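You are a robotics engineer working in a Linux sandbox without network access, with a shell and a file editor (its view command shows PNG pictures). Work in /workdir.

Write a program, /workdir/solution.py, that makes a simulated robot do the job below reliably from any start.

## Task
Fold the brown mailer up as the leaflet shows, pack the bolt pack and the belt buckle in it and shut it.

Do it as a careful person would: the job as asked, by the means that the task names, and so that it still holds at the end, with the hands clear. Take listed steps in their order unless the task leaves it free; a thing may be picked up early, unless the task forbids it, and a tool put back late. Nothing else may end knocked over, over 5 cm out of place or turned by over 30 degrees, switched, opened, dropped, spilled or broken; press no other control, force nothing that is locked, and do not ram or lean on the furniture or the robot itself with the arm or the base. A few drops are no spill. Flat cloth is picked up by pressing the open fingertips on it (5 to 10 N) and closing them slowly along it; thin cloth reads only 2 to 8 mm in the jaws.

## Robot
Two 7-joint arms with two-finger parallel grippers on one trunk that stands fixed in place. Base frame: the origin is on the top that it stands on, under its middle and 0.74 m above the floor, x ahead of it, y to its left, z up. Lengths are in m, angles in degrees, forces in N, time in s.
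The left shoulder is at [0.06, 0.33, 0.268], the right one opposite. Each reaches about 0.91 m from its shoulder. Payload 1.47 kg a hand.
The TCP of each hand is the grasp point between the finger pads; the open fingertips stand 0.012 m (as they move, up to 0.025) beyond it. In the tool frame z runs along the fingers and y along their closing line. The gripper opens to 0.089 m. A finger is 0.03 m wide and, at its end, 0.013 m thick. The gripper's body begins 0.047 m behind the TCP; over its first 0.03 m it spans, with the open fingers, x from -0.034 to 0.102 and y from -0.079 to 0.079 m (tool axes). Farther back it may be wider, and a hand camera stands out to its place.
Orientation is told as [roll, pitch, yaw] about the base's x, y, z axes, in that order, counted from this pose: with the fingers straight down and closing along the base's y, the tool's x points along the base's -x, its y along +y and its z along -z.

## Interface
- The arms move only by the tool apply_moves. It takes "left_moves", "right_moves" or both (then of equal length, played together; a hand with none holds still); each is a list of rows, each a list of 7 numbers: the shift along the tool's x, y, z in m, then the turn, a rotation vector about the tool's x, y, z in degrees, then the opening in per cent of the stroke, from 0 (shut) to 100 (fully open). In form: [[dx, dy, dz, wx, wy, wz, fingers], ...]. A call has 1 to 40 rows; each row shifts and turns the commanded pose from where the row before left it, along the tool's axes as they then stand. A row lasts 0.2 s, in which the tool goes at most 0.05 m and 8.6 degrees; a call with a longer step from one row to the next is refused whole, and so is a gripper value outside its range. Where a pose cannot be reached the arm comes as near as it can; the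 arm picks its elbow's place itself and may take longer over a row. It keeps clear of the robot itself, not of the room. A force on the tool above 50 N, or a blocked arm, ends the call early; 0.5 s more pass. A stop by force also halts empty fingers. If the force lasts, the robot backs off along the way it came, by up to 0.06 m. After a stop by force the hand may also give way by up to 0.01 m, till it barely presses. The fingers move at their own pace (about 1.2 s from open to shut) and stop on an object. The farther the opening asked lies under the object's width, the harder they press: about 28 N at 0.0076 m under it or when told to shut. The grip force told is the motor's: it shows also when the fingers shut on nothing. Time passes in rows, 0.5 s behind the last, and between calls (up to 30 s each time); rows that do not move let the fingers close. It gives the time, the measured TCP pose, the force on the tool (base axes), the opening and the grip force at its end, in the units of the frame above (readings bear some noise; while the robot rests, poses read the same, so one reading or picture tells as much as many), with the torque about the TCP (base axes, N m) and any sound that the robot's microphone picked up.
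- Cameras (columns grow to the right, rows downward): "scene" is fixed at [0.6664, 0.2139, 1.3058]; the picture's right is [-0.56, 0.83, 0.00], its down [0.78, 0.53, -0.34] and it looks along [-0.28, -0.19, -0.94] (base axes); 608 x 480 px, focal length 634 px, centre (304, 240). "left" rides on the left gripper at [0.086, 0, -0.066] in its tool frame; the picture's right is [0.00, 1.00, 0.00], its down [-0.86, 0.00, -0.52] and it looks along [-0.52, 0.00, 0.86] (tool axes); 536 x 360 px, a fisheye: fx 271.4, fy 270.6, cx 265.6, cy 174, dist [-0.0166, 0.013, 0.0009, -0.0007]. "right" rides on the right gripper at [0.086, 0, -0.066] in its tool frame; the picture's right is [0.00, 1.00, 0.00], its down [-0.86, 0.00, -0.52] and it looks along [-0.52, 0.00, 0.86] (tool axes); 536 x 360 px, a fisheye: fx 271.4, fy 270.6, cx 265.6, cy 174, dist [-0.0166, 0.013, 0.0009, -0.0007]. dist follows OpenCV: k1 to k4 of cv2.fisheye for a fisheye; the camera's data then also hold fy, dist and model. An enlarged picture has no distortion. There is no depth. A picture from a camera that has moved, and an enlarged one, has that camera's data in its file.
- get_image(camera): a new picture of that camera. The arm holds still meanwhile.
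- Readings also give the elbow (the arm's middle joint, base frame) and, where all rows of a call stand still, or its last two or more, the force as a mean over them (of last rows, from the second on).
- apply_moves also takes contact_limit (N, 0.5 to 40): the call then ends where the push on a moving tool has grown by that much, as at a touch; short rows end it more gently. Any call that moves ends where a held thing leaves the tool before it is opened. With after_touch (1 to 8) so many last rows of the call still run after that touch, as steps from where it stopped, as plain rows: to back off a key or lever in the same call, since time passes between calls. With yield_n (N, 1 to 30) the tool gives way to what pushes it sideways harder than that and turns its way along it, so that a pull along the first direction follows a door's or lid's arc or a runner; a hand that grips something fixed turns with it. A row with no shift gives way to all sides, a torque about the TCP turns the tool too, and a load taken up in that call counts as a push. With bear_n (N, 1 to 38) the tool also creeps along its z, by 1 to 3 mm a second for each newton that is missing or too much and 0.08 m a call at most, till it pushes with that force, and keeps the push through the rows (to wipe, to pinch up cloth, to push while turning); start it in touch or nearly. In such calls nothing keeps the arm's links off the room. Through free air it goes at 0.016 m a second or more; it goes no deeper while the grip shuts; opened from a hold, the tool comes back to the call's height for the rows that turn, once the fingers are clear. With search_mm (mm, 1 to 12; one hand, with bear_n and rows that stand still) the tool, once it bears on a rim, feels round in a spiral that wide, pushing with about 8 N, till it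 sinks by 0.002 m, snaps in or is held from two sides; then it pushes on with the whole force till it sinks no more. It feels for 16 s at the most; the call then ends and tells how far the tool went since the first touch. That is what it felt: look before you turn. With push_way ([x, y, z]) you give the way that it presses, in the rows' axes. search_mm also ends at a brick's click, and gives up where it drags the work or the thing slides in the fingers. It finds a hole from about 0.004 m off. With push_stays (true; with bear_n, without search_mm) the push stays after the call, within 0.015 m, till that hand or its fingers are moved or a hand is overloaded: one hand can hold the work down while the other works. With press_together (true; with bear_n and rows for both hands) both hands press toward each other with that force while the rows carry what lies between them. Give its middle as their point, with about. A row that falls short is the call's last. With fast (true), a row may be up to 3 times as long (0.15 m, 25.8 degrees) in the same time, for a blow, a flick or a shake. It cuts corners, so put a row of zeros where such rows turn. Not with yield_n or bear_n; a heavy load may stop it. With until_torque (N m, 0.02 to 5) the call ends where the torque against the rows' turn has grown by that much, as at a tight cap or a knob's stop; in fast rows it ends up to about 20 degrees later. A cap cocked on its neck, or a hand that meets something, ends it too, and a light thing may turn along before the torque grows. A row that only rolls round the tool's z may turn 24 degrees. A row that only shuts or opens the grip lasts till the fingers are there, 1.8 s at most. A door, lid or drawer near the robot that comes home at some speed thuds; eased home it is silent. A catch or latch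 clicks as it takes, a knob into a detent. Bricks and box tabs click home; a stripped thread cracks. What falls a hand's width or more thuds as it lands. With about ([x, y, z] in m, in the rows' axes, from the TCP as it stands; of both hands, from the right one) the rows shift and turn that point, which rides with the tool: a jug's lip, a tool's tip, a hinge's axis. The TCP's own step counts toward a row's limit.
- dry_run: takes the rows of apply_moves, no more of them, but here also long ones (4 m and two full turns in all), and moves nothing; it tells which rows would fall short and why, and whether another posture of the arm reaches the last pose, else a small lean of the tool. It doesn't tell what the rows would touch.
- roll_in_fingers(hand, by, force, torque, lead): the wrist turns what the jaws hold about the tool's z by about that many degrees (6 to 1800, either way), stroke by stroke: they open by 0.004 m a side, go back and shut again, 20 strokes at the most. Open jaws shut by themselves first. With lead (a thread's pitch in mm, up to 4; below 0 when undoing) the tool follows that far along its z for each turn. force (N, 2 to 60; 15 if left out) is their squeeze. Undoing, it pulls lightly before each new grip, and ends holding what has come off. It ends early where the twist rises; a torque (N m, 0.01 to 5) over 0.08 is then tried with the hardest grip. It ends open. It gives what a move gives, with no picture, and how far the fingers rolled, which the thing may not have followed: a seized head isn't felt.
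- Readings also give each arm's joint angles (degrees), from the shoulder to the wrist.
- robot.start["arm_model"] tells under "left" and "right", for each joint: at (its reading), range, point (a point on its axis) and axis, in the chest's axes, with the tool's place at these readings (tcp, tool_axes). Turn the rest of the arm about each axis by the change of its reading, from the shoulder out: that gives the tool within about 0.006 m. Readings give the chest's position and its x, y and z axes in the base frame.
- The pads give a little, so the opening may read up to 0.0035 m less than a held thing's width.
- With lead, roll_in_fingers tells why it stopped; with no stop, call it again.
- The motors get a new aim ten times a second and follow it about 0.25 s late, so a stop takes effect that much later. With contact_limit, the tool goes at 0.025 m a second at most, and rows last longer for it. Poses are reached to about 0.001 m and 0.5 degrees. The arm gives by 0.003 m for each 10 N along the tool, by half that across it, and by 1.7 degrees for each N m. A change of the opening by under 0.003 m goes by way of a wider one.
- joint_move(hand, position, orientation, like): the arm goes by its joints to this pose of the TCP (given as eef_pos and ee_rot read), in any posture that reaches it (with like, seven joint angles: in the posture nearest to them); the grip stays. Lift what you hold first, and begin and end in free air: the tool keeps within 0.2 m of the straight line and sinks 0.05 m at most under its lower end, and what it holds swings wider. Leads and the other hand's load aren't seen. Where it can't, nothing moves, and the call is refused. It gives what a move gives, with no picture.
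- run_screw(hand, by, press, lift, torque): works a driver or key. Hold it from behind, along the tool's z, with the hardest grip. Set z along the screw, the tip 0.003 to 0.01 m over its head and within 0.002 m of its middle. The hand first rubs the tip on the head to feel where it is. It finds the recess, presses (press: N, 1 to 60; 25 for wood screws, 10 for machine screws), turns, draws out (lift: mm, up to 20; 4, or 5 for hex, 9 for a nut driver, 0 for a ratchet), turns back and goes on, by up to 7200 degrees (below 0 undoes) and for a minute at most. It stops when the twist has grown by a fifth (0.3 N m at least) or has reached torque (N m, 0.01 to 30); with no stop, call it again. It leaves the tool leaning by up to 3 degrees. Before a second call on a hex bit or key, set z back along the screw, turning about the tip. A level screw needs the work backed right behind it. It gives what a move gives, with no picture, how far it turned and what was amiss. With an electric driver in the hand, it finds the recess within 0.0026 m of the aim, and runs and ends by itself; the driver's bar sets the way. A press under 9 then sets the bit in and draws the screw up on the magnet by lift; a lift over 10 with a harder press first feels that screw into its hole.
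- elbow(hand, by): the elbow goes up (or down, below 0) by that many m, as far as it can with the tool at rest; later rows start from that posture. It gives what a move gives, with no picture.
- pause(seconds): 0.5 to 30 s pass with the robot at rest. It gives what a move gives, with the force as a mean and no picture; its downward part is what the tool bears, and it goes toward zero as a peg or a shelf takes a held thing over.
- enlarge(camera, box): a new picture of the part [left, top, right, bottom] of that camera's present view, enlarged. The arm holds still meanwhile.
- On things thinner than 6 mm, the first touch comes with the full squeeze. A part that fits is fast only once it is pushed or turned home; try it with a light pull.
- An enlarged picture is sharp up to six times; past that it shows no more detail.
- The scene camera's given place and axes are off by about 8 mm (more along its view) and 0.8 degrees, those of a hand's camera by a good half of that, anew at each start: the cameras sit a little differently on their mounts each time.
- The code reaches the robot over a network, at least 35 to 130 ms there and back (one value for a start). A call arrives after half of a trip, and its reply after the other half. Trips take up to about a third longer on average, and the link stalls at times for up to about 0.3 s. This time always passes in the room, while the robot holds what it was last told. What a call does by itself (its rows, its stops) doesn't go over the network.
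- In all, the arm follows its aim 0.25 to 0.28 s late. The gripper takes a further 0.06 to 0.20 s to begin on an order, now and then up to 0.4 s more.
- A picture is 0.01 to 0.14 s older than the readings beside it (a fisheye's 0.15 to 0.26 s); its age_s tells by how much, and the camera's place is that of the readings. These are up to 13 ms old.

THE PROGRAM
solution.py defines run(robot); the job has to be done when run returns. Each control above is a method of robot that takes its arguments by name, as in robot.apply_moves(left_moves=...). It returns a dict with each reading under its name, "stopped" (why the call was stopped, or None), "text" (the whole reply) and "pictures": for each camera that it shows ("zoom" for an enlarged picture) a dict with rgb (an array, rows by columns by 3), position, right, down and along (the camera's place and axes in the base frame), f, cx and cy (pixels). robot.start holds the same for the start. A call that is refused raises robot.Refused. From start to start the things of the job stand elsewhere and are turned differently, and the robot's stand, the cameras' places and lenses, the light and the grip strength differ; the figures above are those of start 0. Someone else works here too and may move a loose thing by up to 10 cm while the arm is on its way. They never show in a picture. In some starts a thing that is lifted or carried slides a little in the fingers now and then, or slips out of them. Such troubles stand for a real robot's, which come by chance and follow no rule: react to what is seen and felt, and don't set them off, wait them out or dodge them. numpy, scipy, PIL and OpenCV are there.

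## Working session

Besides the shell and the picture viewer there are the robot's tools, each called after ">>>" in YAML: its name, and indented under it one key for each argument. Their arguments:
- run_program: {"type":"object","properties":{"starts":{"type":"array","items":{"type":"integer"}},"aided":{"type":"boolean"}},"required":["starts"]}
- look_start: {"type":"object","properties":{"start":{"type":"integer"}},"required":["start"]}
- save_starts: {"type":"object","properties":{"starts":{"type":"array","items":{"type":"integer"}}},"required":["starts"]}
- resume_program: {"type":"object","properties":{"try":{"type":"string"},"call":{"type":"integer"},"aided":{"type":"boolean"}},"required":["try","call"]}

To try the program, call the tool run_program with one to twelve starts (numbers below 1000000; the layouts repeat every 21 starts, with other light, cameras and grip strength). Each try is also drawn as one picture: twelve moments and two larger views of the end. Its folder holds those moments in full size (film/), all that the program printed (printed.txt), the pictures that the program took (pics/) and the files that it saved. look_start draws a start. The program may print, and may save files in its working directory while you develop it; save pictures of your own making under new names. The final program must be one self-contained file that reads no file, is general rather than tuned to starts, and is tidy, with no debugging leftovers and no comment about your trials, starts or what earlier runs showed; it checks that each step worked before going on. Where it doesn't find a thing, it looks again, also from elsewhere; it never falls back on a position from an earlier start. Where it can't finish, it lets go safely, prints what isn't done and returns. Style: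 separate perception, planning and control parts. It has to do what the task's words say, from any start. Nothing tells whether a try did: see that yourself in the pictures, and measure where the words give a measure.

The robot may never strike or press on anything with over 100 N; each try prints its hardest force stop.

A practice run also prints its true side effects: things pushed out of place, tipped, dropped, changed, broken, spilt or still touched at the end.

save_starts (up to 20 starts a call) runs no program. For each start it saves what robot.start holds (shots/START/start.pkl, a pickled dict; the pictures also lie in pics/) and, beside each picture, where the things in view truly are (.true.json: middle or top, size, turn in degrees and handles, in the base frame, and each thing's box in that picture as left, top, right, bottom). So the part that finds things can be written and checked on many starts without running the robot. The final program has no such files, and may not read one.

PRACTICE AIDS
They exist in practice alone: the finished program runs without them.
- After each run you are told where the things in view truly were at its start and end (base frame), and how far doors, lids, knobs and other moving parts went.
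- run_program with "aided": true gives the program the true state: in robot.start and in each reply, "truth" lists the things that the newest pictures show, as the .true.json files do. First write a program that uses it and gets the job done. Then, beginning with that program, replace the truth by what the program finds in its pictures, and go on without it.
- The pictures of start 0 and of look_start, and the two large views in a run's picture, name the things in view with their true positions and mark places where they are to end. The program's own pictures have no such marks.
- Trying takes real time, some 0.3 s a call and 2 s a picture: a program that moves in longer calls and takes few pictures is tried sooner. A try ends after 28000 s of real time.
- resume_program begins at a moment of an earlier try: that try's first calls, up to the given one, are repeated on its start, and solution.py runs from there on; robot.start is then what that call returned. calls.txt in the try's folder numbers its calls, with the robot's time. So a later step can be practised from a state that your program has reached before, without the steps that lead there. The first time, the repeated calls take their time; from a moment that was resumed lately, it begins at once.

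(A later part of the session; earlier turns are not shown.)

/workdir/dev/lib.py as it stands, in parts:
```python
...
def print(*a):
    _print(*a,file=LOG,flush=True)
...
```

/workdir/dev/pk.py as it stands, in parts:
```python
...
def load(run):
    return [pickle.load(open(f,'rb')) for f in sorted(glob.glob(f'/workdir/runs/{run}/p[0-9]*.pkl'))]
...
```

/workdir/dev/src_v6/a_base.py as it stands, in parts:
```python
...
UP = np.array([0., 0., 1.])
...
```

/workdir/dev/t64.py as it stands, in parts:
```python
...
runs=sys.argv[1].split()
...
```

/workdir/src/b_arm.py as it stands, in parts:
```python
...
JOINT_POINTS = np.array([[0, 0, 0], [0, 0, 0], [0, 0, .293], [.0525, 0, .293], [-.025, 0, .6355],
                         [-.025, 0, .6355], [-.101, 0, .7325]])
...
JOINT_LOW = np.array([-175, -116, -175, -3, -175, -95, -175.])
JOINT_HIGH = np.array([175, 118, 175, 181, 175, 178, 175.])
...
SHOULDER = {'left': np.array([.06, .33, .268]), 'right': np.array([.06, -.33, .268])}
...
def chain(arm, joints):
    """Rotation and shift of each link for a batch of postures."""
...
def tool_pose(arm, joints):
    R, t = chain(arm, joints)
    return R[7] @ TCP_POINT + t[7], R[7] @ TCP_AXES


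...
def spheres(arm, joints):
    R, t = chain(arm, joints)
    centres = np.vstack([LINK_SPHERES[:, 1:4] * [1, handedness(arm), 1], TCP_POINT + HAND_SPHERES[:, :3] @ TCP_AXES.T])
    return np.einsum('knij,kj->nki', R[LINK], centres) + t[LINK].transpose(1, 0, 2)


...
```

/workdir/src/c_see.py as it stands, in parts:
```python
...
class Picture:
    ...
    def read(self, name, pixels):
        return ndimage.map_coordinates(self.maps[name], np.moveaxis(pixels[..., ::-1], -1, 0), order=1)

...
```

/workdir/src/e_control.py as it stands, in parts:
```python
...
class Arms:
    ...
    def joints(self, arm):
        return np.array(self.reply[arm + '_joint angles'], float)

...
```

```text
truly, at the end (base frame, m): brown mailer middle [0.294, -0.07, 0.002], turned -64.0 degrees; bolt pack middle [0.311, -0.091, 0.012], turned -154.0 degrees; brown mailer inside top [0.297, -0.068, 0.003], turned -64.0 degrees; belt buckle middle [0.285, -0.041, 0.014], turned -153.0 degrees; brown mailer right wall top middle [0.334, -0.151, 0.064], turned to 92.0 degrees (shut 90.0, open 0.0); brown mailer right lid wing middle [0.332, -0.137, 0.043], turned to 103.2 degrees (shut 90.0, open 0.0); brown mailer right front ear middle [0.304, -0.166, 0.033], turned to 89.5 degrees (shut 90.0, open 0.0); brown mailer right outer wall middle [0.335, -0.154, 0.033], turned to 89.5 degrees (shut 90.0, open 0.0); brown mailer right inner wall middle [0.332, -0.147, 0.033], turned to 87.4 degrees (shut 90.0, open 0.0); brown mailer lid middle [0.299, -0.068, 0.065], turned to 92.8 degrees (shut 90.0, open 0.0); brown mailer tuck flap middle [0.248, -0.093, 0.038], turned to 85.8 degrees (shut 90.0, open 0.0); brown mailer front wall middle [0.241, -0.096, 0.033], turned to 86.0 degrees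 (shut 90.0, open 0.0); brown mailer back wall middle [0.346, -0.044, 0.033], turned to 86.2 degrees (shut 90.0, open 0.0); brown mailer left wall top middle [0.254, 0.011, 0.065], turned to 90.2 degrees (shut 90.0, open 0.0); brown mailer left lid wing middle [0.264, 0.001, 0.043], turned to 102.8 degrees (shut 90.0, open 0.0); memory key middle [0.28, -0.469, 0.014], turned 82.0 degrees
truly, parts that move: brown mailer left front ear turns from 90 (shut) to 0 (open) degrees: -0 at the start, -0 to 154.6 on the way, 89.5 at the end; brown mailer left inner wall turns from 90 (shut) to 0 (open) degrees: 0 at the start, 0 to 109.4 on the way, 89.2 at the end; brown mailer left wall top turns from 90 (shut) to 0 (open) degrees: 0 at the start, 0 to 98.2 on the way, 90.2 at the end; brown mailer left outer wall turns from 90 (shut) to 0 (open) degrees: -0 at the start, -1.2 to 90.5 on the way, 89.5 at the end; brown mailer front wall turns from 90 (shut) to 0 (open) degrees: 0 at the start, -2.6 to 128.8 on the way, 86 at the end; brown mailer left back ear turns from 90 (shut) to 0 (open) degrees: 0 at the start, -13.5 to 146.5 on the way, 89.5 at the end; brown mailer back wall turns from 90 (shut) to 0 (open) degrees: -0 at the start, -0.6 to 148.6 on the way, 86.2 at the end; brown mailer left lid wing turns from 90 (shut) to 0 (open) degrees: 0 at the start, -3.5 to 172 on the way, 102.8 at the end
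Trouble in shutting the lid: the tuck panel stands at 74 degrees
Trouble in shutting the lid: the tuck panel stands at 74 degrees
Trouble in shutting the lid: the tuck panel stands at 74 degrees
Trouble in shutting the lid: the tuck panel stands at 74 degrees
Not done: shutting the lid.

start 80: the program ran to its end; ended at 1097 s after 478 calls; force stops 0; side effects: none; picture: runs/062_start80/film.png
truly, at the start (base frame, m): brown mailer middle [0.21, 0.101, 0.002], turned 75.0 degrees; bolt pack middle [0.291, -0.259, 0.009], turned -9.0 degrees; brown mailer inside top [0.206, 0.102, 0.003], turned 75.0 degrees; belt buckle middle [0.19, 0.374, 0.011], turned -44.0 degrees; brown mailer front wall middle [0.295, 0.078, 0.002], turned to 0.0 degrees (shut 90.0, open 0.0); brown mailer left front ear middle [0.264, -0.032, 0.002], turned to -0.0 degrees (shut 90.0, open 0.0); brown mailer right front ear middle [0.323, 0.19, 0.002], turned to -0.0 degrees (shut 90.0, open 0.0); brown mailer left outer wall middle [0.178, -0.02, 0.002], turned to -0.0 degrees (shut 90.0, open 0.0); brown mailer left wall top middle [0.169, -0.053, 0.002], turned to 0.0 degrees (shut 90.0, open 0.0); brown mailer right outer wall middle [0.242, 0.222, 0.002], turned to -0.0 degrees (shut 90.0, open 0.0)
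truly, at the end (base frame, m): belt buckle middle [0.281, -0.003, 0.014], turned -151.0 degrees; memory key middle [0.28, -0.419, 0.014], turned 82.0 degrees; memory key middle [0.28, -0.477, 0.014], turned 86.0 degrees; brown mailer right wall top middle [0.333, -0.11, 0.064], turned to 92.1 degrees (shut 90.0, open 0.0); memory key middle [0.28, -0.535, 0.014], turned 90.0 degrees; brown mailer right outer wall middle [0.335, -0.113, 0.033], turned to 89.5 degrees (shut 90.0, open 0.0); switch slider middle [0.205, -0.419, 0.017], turned 102.0 degrees; brown mailer right inner wall middle [0.332, -0.107, 0.033], turned to 87.2 degrees (shut 90.0, open 0.0); brown mailer right lid wing middle [0.33, -0.097, 0.042], turned to 103.3 degrees (shut 90.0, open 0.0); brown mailer left wall top middle [0.247, 0.048, 0.064], turned to 92.6 degrees (shut 90.0, open 0.0); switch slider middle [0.205, -0.477, 0.017], turned 96.0 degrees; brown mailer left lid wing middle [0.256, 0.038, 0.042], turned to 102.8 degrees (shut 90.0, open 0.0); brown mailer back wall middle [0.341, -0.004, 0.033], turned to 88.0 degrees (shut 90.0, open 0.0); brown mailer left outer wall middle [0.245, 0.051, 0.033], turned to 89.6 degrees (shut 90.0, open 0.0); brown mailer left inner wall middle [0.249, 0.045, 0.033], turned to 86.8 degrees (shut 90.0, open 0.0); switch slider middle [0.205, -0.535, 0.017], turned 90.0 degrees
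truly, parts that move: brown mailer front wall turns from 90 (shut) to 0 (open) degrees: 0 at the start, -3 to 130.1 on the way, 87.9 at the end; brown mailer left front ear turns from 90 (shut) to 0 (open) degrees: -0 at the start, -0 to 151.9 on the way, 89.5 at the end; brown mailer right front ear turns from 90 (shut) to 0 (open) degrees: -0 at the start, -0 to 152.9 on the way, 89.5 at the end; brown mailer left outer wall turns from 90 (shut) to 0 (open) degrees: -0 at the start, -0.7 to 90.4 on the way, 89.6 at the end; brown mailer left wall top turns from 90 (shut) to 0 (open) degrees: 0 at the start, 0 to 98.4 on the way, 92.6 at the end; brown mailer right outer wall turns from 90 (shut) to 0 (open) degrees: -0 at the start, -0 to 90.4 on the way, 89.5 at the end; brown mailer left inner wall turns from 90 (shut) to 0 (open) degrees: 0 at the start, 0 to 109.9 on the way, 86.8 at the end; brown mailer left back ear turns from 90 (shut) to 0 (open) degrees: 0 at the start, -8.9 to 146.3 on the way, 89.5 at the end
Trouble in packing the bolt pack: the left arm did not get through: stopped in row 9 (left hand): the held thing left the tool; the commanded pose is now the measured one
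The mailer is folded, packed and shut.

start 81: the program ran to its end; ended at 1020 s after 475 calls; force stops 0; side effects: none; picture: runs/062_start81/film.png
truly, at the start (base frame, m): brown mailer middle [0.197, -0.047, 0.002], turned 54.0 degrees; bolt pack middle [0.228, -0.361, 0.009], turned 60.0 degrees; brown mailer inside top [0.194, -0.044, 0.003], turned 54.0 degrees; belt buckle middle [0.202, 0.353, 0.011], turned 109.0 degrees; brown mailer right inner wall middle [0.312, 0.11, 0.002], turned to 0.0 degrees (shut 90.0, open 0.0); brown mailer right front ear middle [0.335, -0.005, 0.002], turned to -0.0 degrees (shut 90.0, open 0.0); brown mailer right wall top middle [0.292, 0.082, 0.002], turned to 0.0 degrees (shut 90.0, open 0.0); brown mailer right outer wall middle [0.271, 0.054, 0.002], turned to -0.0 degrees (shut 90.0, open 0.0); brown mailer front wall middle [0.268, -0.099, 0.002], turned to 0.0 degrees (shut 90.0, open 0.0); brown mailer left front ear middle [0.199, -0.191, 0.002], turned to -0.0 degrees (shut 90.0, open 0.0); brown mailer right back ear middle [0.196, 0.097, 0.002], turned to 0.0 degrees (shut 90.0, open 0.0); memory key middle [0.28, -0.519, 0.014], turned 82.0 degrees; brown mailer left outer wall middle [0.123, -0.147, 0.002], turned to -0.0 degrees (shut 90.0, open 0.0); switch slider middle [0.205, -0.519, 0.017], turned 102.0 degrees; brown mailer right lid wing middle [0.119, 0.142, 0.002], turned to 0.0 degrees (shut 90.0, open 0.0); brown mailer back wall middle [0.126, 0.006, 0.002], turned to -0.0 degrees (shut 90.0, open 0.0)
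truly, at the end (base frame, m): brown mailer middle [0.293, -0.066, 0.002], turned -62.0 degrees; belt buckle middle [0.28, -0.039, 0.014], turned -150.0 degrees; brown mailer right wall top middle [0.335, -0.146, 0.064], turned to 91.9 degrees (shut 90.0, open 0.0); brown mailer right outer wall middle [0.337, -0.149, 0.033], turned to 89.5 degrees (shut 90.0, open 0.0); brown mailer right lid wing middle [0.333, -0.132, 0.045], turned to 103.3 degrees (shut 90.0, open 0.0); brown mailer right inner wall middle [0.333, -0.143, 0.033], turned to 87.4 degrees (shut 90.0, open 0.0); memory key middle [0.28, -0.519, 0.014], turned 82.0 degrees; memory key middle [0.28, -0.577, 0.014], turned 86.0 degrees; brown mailer left back ear middle [0.281, 0.029, 0.033], turned to 89.5 degrees (shut 90.0, open 0.0); brown mailer lid middle [0.299, -0.063, 0.067], turned to 91.1 degrees (shut 90.0, open 0.0); brown mailer left wall top middle [0.251, 0.014, 0.064], turned to 92.3 degrees (shut 90.0, open 0.0); switch slider middle [0.205, -0.519, 0.017], turned 102.0 degrees; brown mailer left lid wing middle [0.262, 0.004, 0.045], turned to 102.9 degrees (shut 90.0, open 0.0); brown mailer left outer wall middle [0.25, 0.017, 0.033], turned to 89.5 degrees (shut 90.0, open 0.0); brown mailer back wall middle [0.345, -0.039, 0.033], turned to 85.7 degrees (shut 90.0, open 0.0); memory key middle [0.28, -0.635, 0.014], turned 90.0 degrees
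truly, parts that move: brown mailer right inner wall turns from 90 (shut) to 0 (open) degrees: 0 at the start, 0 to 109.4 on the way, 87.4 at the end; brown mailer right front ear turns from 90 (shut) to 0 (open) degrees: -0 at the start, -0 to 151.4 on the way, 89.5 at the end; brown mailer right wall top turns from 90 (shut) to 0 (open) degrees: 0 at the start, 0 to 99.5 on the way, 91.9 at the end; brown mailer right outer wall turns from 90 (shut) to 0 (open) degrees: -0 at the start, -0 to 90.4 on the way, 89.5 at the end; brown mailer front wall turns from 90 (shut) to 0 (open) degrees: 0 at the start, 0 to 129.4 on the way, 86.9 at the end; brown mailer left front ear turns from 90 (shut) to 0 (open) degrees: -0 at the start, -0 to 153.5 on the way, 89.5 at the end; brown mailer right back ear turns from 90 (shut) to 0 (open) degrees: 0 at the start, -35 to 149.8 on the way, 89.5 at the end; brown mailer left outer wall turns from 90 (shut) to 0 (open) degrees: -0 at the start, -0.6 to 90.5 on the way, 89.5 at the end
The mailer is folded, packed and shut.

start 83: the program ran to its end; ended at 1055 s after 475 calls; force stops 0; side effects: none; picture: runs/062_start83/film.png
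truly, at the start (base frame, m): brown mailer middle [0.261, 0.064, 0.002], turned 103.0 degrees; bolt pack middle [0.115, -0.174, 0.009], turned -70.0 degrees; brown mailer inside top [0.257, 0.063, 0.003], turned 103.0 degrees; belt buckle middle [0.188, 0.417, 0.011], turned -18.0 degrees; safety goggles middle [-0.04, 0.75, 0.328], turned 90.0 degrees; brown mailer left front ear middle [0.372, -0.029, 0.002], turned to -0.0 degrees (shut 90.0, open 0.0); brown mailer front wall middle [0.347, 0.084, 0.002], turned to 0.0 degrees (shut 90.0, open 0.0); brown mailer left outer wall middle [0.289, -0.058, 0.002], turned to -0.0 degrees (shut 90.0, open 0.0); brown mailer left wall top middle [0.297, -0.092, 0.002], turned to 0.0 degrees (shut 90.0, open 0.0); brown mailer left inner wall middle [0.305, -0.125, 0.002], turned to 0.0 degrees (shut 90.0, open 0.0); brown mailer right front ear middle [0.32, 0.196, 0.002], turned to -0.0 degrees (shut 90.0, open 0.0); brown mailer left back ear middle [0.203, -0.067, 0.002], turned to 0.0 degrees (shut 90.0, open 0.0); brown mailer back wall middle [0.175, 0.044, 0.002], turned to -0.0 degrees (shut 90.0, open 0.0); brown mailer right outer wall middle [0.233, 0.186, 0.002], turned to -0.0 degrees (shut 90.0, open 0.0)
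truly, at the end (base frame, m): brown mailer middle [0.286, -0.067, 0.002], turned -62.0 degrees; bolt pack middle [0.302, -0.091, 0.012], turned -152.0 degrees; brown mailer inside top [0.29, -0.065, 0.003], turned -62.0 degrees; belt buckle middle [0.273, -0.039, 0.014], turned -152.0 degrees; memory key middle [0.28, -0.419, 0.014], turned 82.0 degrees; brown mailer right wall top middle [0.329, -0.147, 0.065], turned to 87.3 degrees (shut 90.0, open 0.0); memory key middle [0.28, -0.477, 0.014], turned 86.0 degrees; brown mailer right outer wall middle [0.33, -0.15, 0.033], turned to 89.5 degrees (shut 90.0, open 0.0); brown mailer right back ear middle [0.358, -0.131, 0.033], turned to 89.5 degrees (shut 90.0, open 0.0); brown mailer right lid wing middle [0.325, -0.133, 0.045], turned to 103.2 degrees (shut 90.0, open 0.0); brown mailer right inner wall middle [0.327, -0.143, 0.034], turned to 92.1 degrees (shut 90.0, open 0.0); brown mailer right front ear middle [0.3, -0.162, 0.033], turned to 89.5 degrees (shut 90.0, open 0.0); memory key middle [0.28, -0.535, 0.014], turned 90.0 degrees; switch slider middle [0.205, -0.419, 0.017], turned 102.0 degrees; switch slider middle [0.205, -0.477, 0.017], turned 96.0 degrees; brown mailer left back ear middle [0.272, 0.028, 0.033], turned to 89.5 degrees (shut 90.0, open 0.0)
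truly, parts that move: brown mailer left front ear turns from 90 (shut) to 0 (open) degrees: -0 at the start, -0 to 150.2 on the way, 89.5 at the end; brown mailer front wall turns from 90 (shut) to 0 (open) degrees: 0 at the start, -2.9 to 129.8 on the way, 87.4 at the end; brown mailer left outer wall turns from 90 (shut) to 0 (open) degrees: -0 at the start, -1 to 90.4 on the way, 89.5 at the end; brown mailer left wall top turns from 90 (shut) to 0 (open) degrees: 0 at the start, 0 to 97 on the way, 91.3 at the end; brown mailer left inner wall turns from 90 (shut) to 0 (open) degrees: 0 at the start, 0 to 109.4 on the way, 88 at the end; brown mailer right front ear turns from 90 (shut) to 0 (open) degrees: -0 at the start, -0 to 155.1 on the way, 89.5 at the end; brown mailer left back ear turns from 90 (shut) to 0 (open) degrees: 0 at the start, -12.7 to 149.1 on the way, 89.5 at the end; brown mailer back wall turns from 90 (shut) to 0 (open) degrees: -0 at the start, -0.6 to 147.9 on the way, 87.2 at the end
Trouble in packing the belt buckle: the left arm did not get through: stopped in row 17 (left hand): the held thing left the tool; the commanded pose is now the measured one
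The mailer is folded, packed and shut.
```

```bash
cd /workdir; grep -h "OFF\|ROUTE\|SWING\|DRY\|NEAR" /dev/null runs/062_*/log.txt -H | sed 's/runs.062_start//;s/.log.txt//;s/\. */ /g' | cut -c1-190 | head -50; grep -n -B3 -A3 "STOP.*50\|STOP.*above" runs/062_start79/log.txt | cut -c1-200
```

```text
63:   SWING Refused('it found no way there; nothing moved')
63:   OFF t87 r way [-72 87 121 144 -49 76 36 ] [-28 72 39 102 61 106 -13 ] [-72 87 121 144 -49 76 36 ] moved 0 504 gap 0 134 #7 odd 5
64:   OFF t120 r goal [ 74 -54 -22 146 -7 83 106 ] [127 -77 -61 161 -59 86 144 ] [123 -70 -59 162 -55 80 141 ] moved 0 043 gap 0 101 #8 odd 0
64:   OFF t134 r goal [110 -68 -47 136 -34 94 125 ] [131 -91 -65 156 -68 101 141 ] [128 -84 -65 156 -65 95 139 ] moved 0 042 gap 0 137 #9 odd 0
64:   OFF t144 r goal [125 -83 -70 155 -69 92 134 ] [121 -81 -47 135 -42 104 135 ] [115 -75 -47 136 -38 99 130 ] moved 0 042 gap 0 145 #9 odd 0
66:   DRY 24 [ 19 27 62 123 -50 32 43 ] right hand would fall short: row 4, 5 (row 4: the arm would meet the other arm; short by 0 021 m and 0 0 degrees; another posture of the arm reaches t
66:   DRY 24 [ 19 27 62 123 -50 32 43 ] right hand would fall short: row 5 (row 5: the arm would meet the other arm; short by 0 015 m and 0 0 degrees; another posture of the arm reaches the 
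66:   ROUTE l 0 021 4 [-46 -24 46 126 18 73 -9 ] [  54 23 -63 94 -159 -76 -12 ]
66:   SWING Refused('it found no way there; nothing moved')
66:   OFF t873 l way [-46 -24 46 126 18 73 -9 ] [-22 -24 58 101 17 52 -19 ] [-46 -24 46 126 18 73 -9 ] moved 0 482 gap 0 039 #0 odd 0
66:   ROUTE l 0 014 1 [-46 -24 46 126 18 73 -9 ] [-70 -32 54 125 26 76 -27 ]
66:   SWING Refused('it found no way there; nothing moved')
66:   OFF t873 l goal [-46 -24 46 126 18 73 -9 ] [-70 -32 54 125 26 76 -27 ] [-46 -24 46 126 18 73 -9 ] moved 0 080 gap 0 039 #0 odd 0
66:   ROUTE l 0 021 4 [-46 -24 46 126 18 73 -9 ] [  43 22 -63 95 -160 -76 -23 ]
66:   SWING Refused('it found no way there; nothing moved')
66:   OFF t873 l way [-46 -24 46 126 18 73 -9 ] [-24 -20 56 97 17 61 -6 ] [-46 -24 46 126 18 73 -9 ] moved 0 430 gap 0 039 #0 odd 0
66:   ROUTE l 0 015 2 [-46 -24 46 126 18 73 -9 ] [-67 -30 52 126 24 75 -26 ]
66:   SWING Refused('it found no way there; nothing moved')
66:   OFF t873 l way [-46 -24 46 126 18 73 -9 ] [-56 -30 57 118 36 82 -28 ] [-46 -24 46 126 18 73 -9 ] moved 0 117 gap 0 039 #0 odd 0
66:   ROUTE l 0 015 1 [-46 -24 46 126 18 73 -9 ] [-66 -29 52 126 23 75 -25 ]
66:   SWING Refused('it found no way there; nothing moved')
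66:   OFF t873 l goal [-46 -24 46 126 18 73 -9 ] [-66 -29 52 126 23 75 -25 ] [-46 -24 46 126 18 73 -9 ] moved 0 080 gap 0 039 #0 odd 0
66:   ROUTE l 0 021 4 [-46 -24 46 126 18 73 -9 ] [  54 23 -63 94 -159 -76 -12 ]
66:   SWING Refused('it found no way there; nothing moved')
66:   OFF t873 l way [-46 -24 46 126 18 73 -9 ] [-22 -24 58 101 17 52 -19 ] [-46 -24 46 126 18 73 -9 ] moved 0 482 gap 0 039 #0 odd 0
66:   ROUTE l 0 014 1 [-46 -24 46 126 18 73 -9 ] [-70 -32 54 125 26 76 -27 ]
66:   SWING Refused('it found no way there; nothing moved')
66:   OFF t873 l goal [-46 -24 46 126 18 73 -9 ] [-70 -32 54 125 26 76 -27 ] [-46 -24 46 126 18 73 -9 ] moved 0 080 gap 0 039 #0 odd 0
66:   ROUTE l 0 021 4 [-46 -24 46 126 18 73 -9 ] [  43 22 -63 95 -160 -76 -23 ]
66:   SWING Refused('it found no way there; nothing moved')
66:   OFF t873 l way [-46 -24 46 126 18 73 -9 ] [-24 -20 56 97 17 61 -6 ] [-46 -24 46 126 18 73 -9 ] moved 0 430 gap 0 039 #0 odd 0
66:   ROUTE l 0 015 2 [-46 -24 46 126 18 73 -9 ] [-67 -30 52 126 24 75 -26 ]
66:   SWING Refused('it found no way there; nothing moved')
66:   OFF t873 l way [-46 -24 46 126 18 73 -9 ] [-56 -30 57 118 36 82 -28 ] [-46 -24 46 126 18 73 -9 ] moved 0 117 gap 0 039 #0 odd 0
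66:   ROUTE l 0 015 1 [-46 -24 46 126 18 73 -9 ] [-66 -29 52 126 23 75 -25 ]
66:   SWING Refused('it found no way there; nothing moved')
66:   OFF t873 l goal [-46 -24 46 126 18 73 -9 ] [-66 -29 52 126 23 75 -25 ] [-46 -24 46 126 18 73 -9 ] moved 0 080 gap 0 039 #0 odd 0
66:   OFF t1120 r way [   2 -14 -12 159 72 67 -112 ] [ 64 -61 -62 126 28 75 -92 ] [  54 -45 -62 124 41 85 -103 ] moved 0 087 gap 0 093 #7 odd 0
69:   SWING Refused('it found no way there; nothing moved')
69:   OFF t964 r goal [-50 24 117 108 -15 82 -76 ] [ 21 31 63 112 -33 57 -72 ] [-50 24 117 108 -15 82 -76 ] moved 0 305 gap 0 204 #8 odd 1
69:   SWING Refused('it found no way there; nothing moved')
69:   OFF t964 r goal [-50 24 117 108 -15 82 -76 ] [ 21 31 64 112 -34 58 -72 ] [-50 24 117 108 -15 82 -76 ] moved 0 305 gap 0 204 #8 odd 1
69:   SWING Refused('it found no way there; nothing moved')
69:   OFF t964 r goal [-50 24 117 108 -15 82 -76 ] [ 20 32 65 112 -34 58 -71 ] [-50 24 117 108 -15 82 -76 ] moved 0 305 gap 0 204 #8 odd 1
69:   SWING Refused('it found no way there; nothing moved')
69:   OFF t964 r goal [-50 24 117 108 -15 82 -76 ] [ 20 33 66 112 -35 58 -71 ] [-50 24 117 108 -15 82 -76 ] moved 0 305 gap 0 204 #8 odd 1
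69:   SWING Refused('it found no way there; nothing moved')
69:   OFF t964 r goal [-50 24 117 108 -15 82 -76 ] [ 19 34 67 112 -36 59 -70 ] [-50 24 117 108 -15 82 -76 ] moved 0 305 gap 0 204 #8 odd 1
69:   SWING Refused('it found no way there; nothing moved')
69:   OFF t969 r goal [-50 24 117 108 -15 82 -76 ] [ 22 30 62 112 -32 57 -73 ] [-50 24 117 108 -15 82 -76 ] moved 0 305 gap 0 203 #8 odd 1
10-  t26 r prepare park<survey [ -2 -16  -2 128   0  68  -4]
11-   ROUTE l 0.026 6 [-39. -16. -28. 105.  -8.  90. 114.] [ 34. -39.  12. 139.   7.  80.  42.]
12-   OFF t36 l way [-39. -16. -28. 105.  -8.  90. 114.] [-90. -32. -19. 127.  72.  61. 107.] [-87. -33. -20. 127.  70.  60. 107.] moved 0.008 gap 0.007 #4 odd 0
13:   STOP stopped (left hand): the force on the tool passed its limit at 50 N (the readings are from after the stop); the commanded pose is now the measured one
14-   SWING Refused('it found no way there; nothing moved')
15-   OFF t41 l way [-154.  -56.  -45.  136.   75.  144.   84.] [-133.  -85.   16.   95.   52.  134.   71.] [-121.  -52.  -12.  123.   49.  127.   97.] moved 0.492 gap -0.017 #0 odd 0
16-   OFF t46 l way [-121.  -52.  -12.  123.   49.  127.   97.] [-122.  -56.    5.   90.   -0.  135.   54.] [-120.  -56.    5.   90.   -0.  135.   55.] moved 0.006 gap -0.017 #0 odd 0
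```

```bash
cd /workdir; cat > dev/lg.sh <<'E'
#!/bin/bash
# lg.sh RUN PATTERN : compact grep over the logs of a run
cd /workdir; grep -H "$2" runs/$1_*/log.txt | sed -E 's/runs.[0-9]+_start//;s/.log.txt//;s/([0-9])\. */\1 /g;s/ +/ /g' | cut -c1-${3:-170}
E
chmod +x dev/lg.sh; sed -i 's/s\/(\[0-9\])\\\. \*\/\\1 \/g/s\/([0-9])\\.([] ])\/\\1\\2\/g/' dev/lg.sh; cat dev/lg.sh | tail -1; dev/lg.sh 062 "OFF\|ROUTE\|DRY\|NEAR" | grep -v "^66\|^63\|^64" | grep -v "t96[0-9] r goal" | head -40; sed -n 1,24p runs/062_start79/log.txt | cut -c1-200; grep -n "" runs/062_start79/joints.txt | sed -n 6,16p; cat runs/062_start79/printed.txt
```

```text
cd /workdir; grep -H "$2" runs/$1_*/log.txt | sed -E 's/runs.[0-9]+_start//;s/.log.txt//;s/([0-9])\.([] ])/\1\2/g;s/ +/ /g' | cut -c1-${3:-170}
69: OFF t975 r goal [-50 24 117 108 -15 82 -76] [ 22 30 62 112 -32 57 -73] [-50 24 117 108 -15 82 -76] moved 0.305 gap 0.203 #8 odd 1
69: OFF t975 r goal [-50 24 117 108 -15 82 -76] [ 21 31 63 112 -33 57 -72] [-50 24 117 108 -15 82 -76] moved 0.305 gap 0.203 #8 odd 1
69: OFF t975 r goal [-50 24 117 108 -15 82 -76] [ 21 31 64 112 -34 58 -72] [-50 24 117 108 -15 82 -76] moved 0.305 gap 0.203 #8 odd 1
69: OFF t975 r goal [-50 24 117 108 -15 82 -76] [ 20 32 65 112 -34 58 -71] [-50 24 117 108 -15 82 -76] moved 0.305 gap 0.203 #8 odd 1
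69: OFF t975 r goal [-50 24 117 108 -15 82 -76] [ 20 33 66 112 -35 58 -71] [-50 24 117 108 -15 82 -76] moved 0.305 gap 0.203 #8 odd 1
69: OFF t990 r goal [-63 -1 130 117 6 57 56] [-78 -17 154 114 10 51 78] [-63 -1 130 117 6 57 56] moved 0.138 gap 0.111 #8 odd 0
69: OFF t990 r goal [-63 -1 130 117 6 57 56] [-78 -17 154 114 10 51 78] [-63 -1 130 117 6 57 56] moved 0.138 gap 0.111 #8 odd 0
69: OFF t990 r goal [-63 -1 130 117 6 57 56] [-78 -17 154 114 10 51 78] [-63 -1 130 117 6 57 56] moved 0.138 gap 0.111 #8 odd 0
69: OFF t993 r goal [ 12 29 64 110 -22 60 102] [ 25 27 58 113 -28 56 105] [ 12 29 64 110 -22 60 102] moved 0.092 gap 0.149 #9 odd 0
69: OFF t993 r goal [ 12 29 64 110 -22 60 102] [ 25 27 58 113 -28 56 105] [ 12 29 64 110 -22 60 102] moved 0.092 gap 0.149 #9 odd 0
69: OFF t997 r goal [ 12 29 64 110 -22 60 102] [ 24 28 59 113 -29 56 105] [ 12 29 64 110 -22 60 102] moved 0.092 gap 0.149 #9 odd 0
69: OFF t997 r goal [ 12 29 64 110 -22 60 102] [ 25 27 58 113 -28 56 105] [ 12 29 64 110 -22 60 102] moved 0.092 gap 0.149 #9 odd 0
69: OFF t997 r goal [ 12 29 64 110 -22 60 102] [ 24 28 60 113 -30 56 106] [ 12 29 64 110 -22 60 102] moved 0.092 gap 0.149 #9 odd 0
69: OFF t997 r goal [ 12 29 64 110 -22 60 102] [ 23 29 60 113 -30 56 106] [ 12 29 64 110 -22 60 102] moved 0.092 gap 0.149 #9 odd 0
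69: OFF t997 r goal [ 12 29 64 110 -22 60 102] [ 26 27 57 113 -28 55 104] [ 12 29 64 110 -22 60 102] moved 0.092 gap 0.149 #9 odd 0
69: OFF t1159 r way [ 14 -14 -25 158 70 66 -113] [ 69 -61 -67 124 27 76 -92] [ 64 -50 -67 123 36 81 -100] moved 0.060 gap 0.095 #7 odd 0
70: OFF t438 l way [ -29 88 107 156 -95 89 -114] [-17 44 131 103 -99 121 -59] [-28 36 131 103 -90 111 -59] moved 0.052 gap 0.022 #0 odd 3
75: ROUTE l 0.025 6 [-67 -16 -15 113 -4 82 99] [ 15 -43 25 138 17 83 32]
75: OFF t36 l way [-67 -16 -15 113 -4 82 99] [-74 -25 -19 120 16 79 93] [-73 -25 -20 120 16 79 93] moved 0.003 gap -0.039 #3 odd 0
75: OFF t37 l way [-73 -25 -20 120 16 79 93] [-117 -45 -6 144 50 62 94] [-114 -46 -8 144 49 61 95] moved 0.011 gap -0.028 #3 odd 0
75: OFF t39 l way [-114 -46 -8 144 49 61 95] [-150 -60 -35 143 64 108 62] [-150 -60 -34 142 64 108 62] moved 0.005 gap -0.010 #3 odd 0
77: ROUTE l 0.013 7 [-102 48 64 39 -45 108 115] [-45 74 136 134 -44 108 103]
77: OFF t41 l way [-102 48 64 39 -45 108 115] [-110 30 38 72 -76 34 132] [-108 29 34 72 -73 33 131] moved 0.006 gap -0.025 #3 odd 0
77: OFF t48 l way [-64 -62 28 134 -57 119 82] [-52 -25 76 133 -81 118 127] [-64 -62 28 134 -57 119 82] moved 0.395 gap 0.030 #8 odd 0
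77: OFF t754 l way [ -0 -56 -9 156 -8 79 8] [ 56 40 -63 139 -59 -46 -116] [ -0 -56 -9 156 -8 79 8] moved 0.412 gap 0.046 #6 odd 0
79: ROUTE l 0.026 6 [-39 -16 -28 105 -8 90 114] [ 34 -39 12 139 7 80 42]
79: OFF t36 l way [-39 -16 -28 105 -8 90 114] [-90 -32 -19 127 72 61 107] [-87 -33 -20 127 70 60 107] moved 0.008 gap 0.007 #4 odd 0
79: OFF t41 l way [-154 -56 -45 136 75 144 84] [-133 -85 16 95 52 134 71] [-121 -52 -12 123 49 127 97] moved 0.492 gap -0.017 #0 odd 0
79: OFF t46 l way [-121 -52 -12 123 49 127 97] [-122 -56 5 90 -0 135 54] [-120 -56 5 90 -0 135 55] moved 0.006 gap -0.017 #0 odd 0
79: OFF t49 l way [-120 -56 5 90 -0 135 55] [-12 -42 32 119 8 108 52] [-12 -42 32 119 8 108 52] moved 0.002 gap 0.006 #0 odd 0
80: ROUTE l 0.013 8 [-130 44 94 96 -44 88 147] [-45 74 136 134 -44 108 103]
80: OFF t478 l way [ -45 73 111 162 -86 72 -118] [ -30 75 138 137 -90 95 -121] [ -43 64 138 138 -82 80 -121] moved 0.082 gap 0.051 #0 odd 0
80: ROUTE r 0.018 4 [ 8 -17 -11 126 -3 70 -2] [ 114 -64 -72 120 -28 83 -137]
80: OFF t812 r way [ 122 -21 -71 93 -24 62 -100] [ 115 -54 -70 122 -28 70 -141] [ 122 -21 -71 93 -24 62 -100] moved 0.258 gap 0.020 #7 odd 1
80: ROUTE r 0.021 3 [ 122 -21 -71 93 -24 62 -100] [ 116 -69 -71 119 -32 86 -134]
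80: ROUTE r 0.024 2 [ 117 -28 -64 97 -29 58 -104] [ 116 -69 -71 119 -32 86 -134]
80: ROUTE r 0.017 3 [ 115 -68 -71 119 -30 85 -135] [ 69 -30 -63 130 -10 84 -87]
81: OFF t12 r goal [ 9 -38 41 130 24 82 139] [ 16 -1 51 106 0 74 67] [ 9 -38 41 130 24 82 139] moved 0.259 gap 0.079 #6 odd 0
81: OFF t12 r goal [ 9 -38 41 130 24 82 139] [ 19 -1 48 106 0 74 67] [ 9 -38 41 130 24 82 139] moved 0.259 gap 0.079 #6 odd 0
81: OFF t12 r goal [ 9 -38 41 130 24 82 139] [ 15 -1 52 106 0 74 67] [ 9 -38 41 130 24 82 139] moved 0.259 gap 0.079 #6 odd 0
STEP 0 measuring the table t0 
  t2 r prepare pictures<measure_table [  78  -58  -45  151    8   58 -147]
  t7 r prepare pictures<calibrate [ 27 -40  17 139  11  80  38]
  t11 r prepare pictures<calibrate [  0 -44  46 129  30  85 134]
  t14 r prepare pictures<calibrate [ 12   0  55 106   0  75  67]
  t18 r prepare pictures<calibrate [ 35 -20  27 124   9  75 -42]
   fit p05 mailer 0.82 [-1.9 -1.6  2.9  6.2  6.7  2.6]
 SEEN p05 [  0.2118   0.0742 105.9762] err [-0.2  0.2 -0. ]  
STEP 1 looking round t20 room 0.368 0.490
  t26 r prepare park<survey [ -2 -16  -2 128   0  68  -4]
   ROUTE l 0.026 6 [-39. -16. -28. 105.  -8.  90. 114.] [ 34. -39.  12. 139.   7.  80.  42.]
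   OFF t36 l way [-39. -16. -28. 105.  -8.  90. 114.] [-90. -32. -19. 127.  72.  61. 107.] [-87. -33. -20. 127.  70.  60. 107.] moved 0.008 gap 0.007 #4 odd 0
   STOP stopped (left hand): the force on the tool passed its limit at 50 N (the readings are from after the stop); the commanded pose is now the measured one
   SWING Refused('it found no way there; nothing moved')
   OFF t41 l way [-154.  -56.  -45.  136.   75.  144.   84.] [-133.  -85.   16.   95.   52.  134.   71.] [-121.  -52.  -12.  123.   49.  127.   97.] moved 0.492 gap -0.017 #0 odd 0
   OFF t46 l way [-121.  -52.  -12.  123.   49.  127.   97.] [-122.  -56.    5.   90.   -0.  135.   54.] [-120.  -56.    5.   90.   -0.  135.   55.] moved 0.006 gap -0.017 #0 odd 0
   OFF t49 l way [-120.  -56.    5.   90.   -0.  135.   55.] [-12. -42.  32. 119.   8. 108.  52.] [-12. -42.  32. 119.   8. 108.  52.] moved 0.002 gap 0.006 #0 odd 0
  t50 l prepare pictures<calibrate [ 37 -38   9 138   6  80  44]
  t54 l prepare pictures<calibrate [  8 -39  41 130  25  82 139]
  t58 l prepare pictures<calibrate [ 18  -1  49 106   1  74  66]
  t62 l prepare pictures<calibrate [ 34 -20  28 123  10  75 -42]
   fit p09 mailer 0.82 [  1.8  -2.7 -10.9   3.6  -5.1   1.3]
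 SEEN p09 [  0.2123   0.0734 106.1091] err [ 0.3 -0.6  0.1]  
  t70 l prepare park<find_item [ -4 -16   0 128   0  68  -4]
6:J r 1 35.1 -20.3 26.7 123.5 9.3 74.8 -41.9 -1.7 -16.3 -2.4 128.0 -0.7 68.2 -3.8 -2.5 -16.2 -1.9 128.1 -0.4 68.0 -4.1 0.002 0.101 26.5
7:J l 0 -38.9 -16.2 -28.5 104.8 -7.6 89.5 113.6 -89.6 -32.2 -18.6 126.9 71.5 60.8 106.8 -86.9 -32.6 -20.4 126.9 70.1 59.5 107.3 0.008 0.007 35.6
8:J l 0 -86.9 -32.6 -20.4 126.9 70.1 59.5 107.3 -117.2 -51.5 7.9 142.1 69.4 61.9 126.1 -112.9 -51.3 5.8 142.5 67.3 59.0 127.2 0.017 0.049 37.0
9:J l 0 -112.9 -51.3 5.8 142.5 67.3 59.0 127.2 -157.1 -52.6 -44.4 135.9 75.9 147.6 82.4 -153.8 -55.6 -45.4 136.1 74.8 143.8 83.6 0.021 0.049 39.5
10:J l 0 -153.8 -55.6 -45.4 136.1 74.8 143.8 83.6 -133.0 -85.1 15.8 94.6 52.1 133.6 70.8 -121.0 -51.8 -12.4 122.8 49.2 127.1 97.3 0.492 -0.017 41.1
11:J l 0 -121.0 -51.8 -12.4 122.8 49.2 127.1 97.3 -121.8 -56.1 5.1 90.2 -0.3 135.4 53.6 -120.3 -56.2 5.2 90.3 -0.5 135.3 55.1 0.006 -0.017 45.7
12:J l 0 -120.3 -56.2 5.2 90.3 -0.5 135.3 55.1 -11.8 -42.4 31.7 118.9 7.7 108.3 52.0 -11.7 -42.2 31.9 118.9 7.5 108.2 52.0 0.002 0.006 48.6
13:J l 1 -11.7 -42.2 31.9 118.9 7.5 108.2 52.0 37.6 -38.7 9.1 138.6 5.8 79.8 43.7 37.4 -38.4 9.4 138.4 5.7 80.0 43.9 0.002 0.065 50.4
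14:J l 1 37.3 -38.5 9.4 138.4 5.8 79.9 43.8 8.2 -38.4 41.2 129.6 24.4 82.0 139.0 7.9 -38.6 41.4 129.6 24.6 82.1 139.0 0.002 0.070 54.2
15:J l 1 8.0 -38.6 41.4 129.7 24.6 82.0 138.9 16.0 -0.6 50.9 105.9 0.5 74.5 66.8 17.8 -0.8 49.0 106.1 0.8 74.3 66.5 0.003 0.082 57.5
16:J l 1 17.8 -0.8 49.0 106.2 0.8 74.2 66.7 35.3 -20.1 26.6 123.4 9.2 75.0 -42.0 33.5 -20.3 28.1 123.1 9.6 75.3 -42.5 0.003 0.094 61.6
Trouble in shutting the lid: the tuck panel stands at 74 degrees
Trouble in shutting the lid: the tuck panel stands at 74 degrees
Trouble in shutting the lid: the tuck panel stands at 74 degrees
Trouble in shutting the lid: the tuck panel stands at 74 degrees
Not done: shutting the lid.
```

```bash
cd /workdir; for r in 058_start14 059_start42 060_start42 061_start9; do wc -l runs/$r/log.txt; sed -n 3,4p runs/$r/log.txt | cut -c1-220; ls runs/$r | tr '\n' ' '; echo; done; cat runs/062_*/joints.txt | wc -l
```

```text
0 runs/058_start14/log.txt
calls.txt film film.png log.txt moves.pkl pics printed.txt solution.py 
0 runs/059_start42/log.txt
calls.txt film film.png log.txt printed.txt solution.py 
0 runs/060_start42/log.txt
calls.txt film film.png log.txt printed.txt solution.py 
0 runs/061_start9/log.txt
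calls.txt film film.png log.txt moves.pkl pics printed.txt solution.py 
1935
```

```bash
cd /workdir; cat > dev/t84.py <<'E'
exec(open("/workdir/dev/off.py").read())
def swivel(arm,q):
    R,t=chain(arm,q); S=SHOULDER[arm]; E=R[3]@JOINT_POINTS[3]+t[3]-S; W=R[5]@JOINT_POINTS[5]+t[5]-S
    w=W/np.linalg.norm(W,axis=1,keepdims=True); e=E-(E*w).sum(1,keepdims=True)*w; up=UP-w[:,2:]*w
    n=lambda v:v/np.linalg.norm(v,axis=1,keepdims=True)
    # the side to which the elbow bends
    ax=R[3][:,:,1]; e=np.cross(w,ax)
    return np.degrees(np.arccos((n(e)*n(up)).sum(1).clip(-1,1))),np.degrees(np.arcsin(w[:,2]))
D=[]
for f in glob.glob('/workdir/runs/0[5-9]*/moves.pkl'):
    M=pickle.load(open(f,'rb'))
    if not D: print(type(M[0]),M[0] if not isinstance(M[0],dict) else M[0].keys())
    D.append(M)
print([len(m) for m in D])
E
python dev/t84.py | cut -c1-600
```

```text
<class 'dict'> dict_keys(['before', 'like', 'after', 'dt', 'text', 'stopped', 'other'])
[110, 118, 3, 105, 3]
```

```bash
cd /workdir; python - <<'E'
s=open('dev/t84.py').read().split("D=[]")[0]
s+='''
D=[]
for f in glob.glob('/workdir/runs/0[5-9]*/moves.pkl'):
    for m in pickle.load(open(f,'rb')):
        if m['after'] is not None and not m['stopped']: D.append(('left',np.array(m['before'],float),np.array(m['like'],float),np.array(m['after'],float)))
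for f in glob.glob('/workdir/runs/0[6-9]*/joints.txt'):
    for l in open(f):
        w=l.split(); v=np.array(w[3:24],float).reshape(3,7); D.append(({'l':'left','r':'right'}[w[1]],*v))
rows=[]
for arm,a,q,b in D:
    if np.abs(a-b).max()<.5 or np.linalg.norm(tool_pose(arm,q)[0]-tool_pose(arm,b)[0])>.02: continue
    s,el=swivel(arm,q); s2,_=swivel(arm,b); e=np.linalg.norm(spheres(arm,q)-spheres(arm,b),axis=2).max()
    sl=np.minimum(q-JOINT_LOW,JOINT_HIGH-q)[4:].min()
    rows.append((s[0],el[0],q[3],e,s2[0],sl,abs(q[5]),q[1]))
A=np.array(rows); ok=(A[:,5]>20)&(A[:,6]>12); B=A[ok]; print(len(A),len(B))
if __name__=='__main__':
    print('rows J4, cols swivel: bad(>.04)/n')
    sw=[0,20,35,50,65,80,100,130,181]
    for lo,hi in((30,70),(70,90),(90,105),(105,120),(120,135),(135,150),(150,182)):
        print('%3d-%3d'%(lo,hi),' '.join('%8s'%('%d/%d'%((m&(B[:,3]>.04)).sum(),m.sum())) for a,b in zip(sw,sw[1:]) for m in [(B[:,2]>=lo)&(B[:,2]<hi)&(B[:,0]>=a)&(B[:,0]<b)]))
    for r in B[B[:,3]>.06][:40]: print('sw %.0f el %.0f J4 %.0f e %.2f sw2 %.0f J2 %.0f'%(*r[:5],r[7]),end=' | ')
    print(); print(swivel('left',[[-133,-85,16,95,52,134,71],[-154,-56,-45,136,75,144,84],[-51,-43,58,95,-6,91,125]]))
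'''
open('dev/t84.py','w').write(s)
E
python dev/t84.py
```

```text
Traceback (most recent call last):
  File "/workdir/dev/t84.py", line 13, in <module>
    if m['after'] is not None and not m['stopped']: D.append(('left',np.array(m['before'],float),np.array(m['like'],float),np.array(m['after'],float)))
       ~^^^^^^^^^
TypeError: list indices must be integers or slices, not str
```

```bash
cd /workdir; python - <<'E'
s=open('dev/t84.py').read()
s=s.replace("        if m['after'] is not None and","        if isinstance(m,dict) and 'like' in m and m['after'] is not None and")
open('dev/t84.py','w').write(s)
E
python dev/t84.py
```

```text
2101 2034
rows J4, cols swivel: bad(>.04)/n
 30- 70     3/58     0/16      0/5      0/6      0/4      0/3      0/1      0/0
 70- 90     0/85     0/62      0/5      0/1      0/0      0/6      0/0      0/1
 90-105    0/117     0/80     0/11     1/16     0/20      0/7      0/0      0/1
105-120    0/142     0/65     0/20      0/7     0/20      0/4      0/0      0/0
120-135    0/331    0/133     0/94     0/55     2/53     1/12      0/0      0/0
135-150    0/223     0/78     0/49     0/37     0/16     2/17      0/1      0/0
150-182     0/41     0/16     0/23     1/22     1/13     1/12      0/0      0/0
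sw 6 el 68 J4 5 e 0.09 sw2 2 J2 21 | sw 6 el 68 J4 5 e 0.10 sw2 2 J2 21 | sw 51 el 33 J4 5 e 0.13 sw2 31 J2 57 | sw 51 el 42 J4 161 e 0.20 sw2 20 J2 -63 | sw 48 el 57 J4 5 e 0.13 sw2 30 J2 33 | sw 43 el 26 J4 5 e 0.10 sw2 35 J2 64 | sw 43 el 26 J4 5 e 0.10 sw2 31 J2 64 | sw 23 el 30 J4 5 e 0.09 sw2 31 J2 59 | sw 80 el 57 J4 131 e 0.15 sw2 49 J2 -68 | sw 69 el 35 J4 126 e 0.09 sw2 51 J2 -61 | sw 85 el 50 J4 137 e 0.08 sw2 68 J2 75 | 
(array([153.6245,  57.487 ,  60.8017]), array([51.8231, 45.959 , 48.5051]))
```

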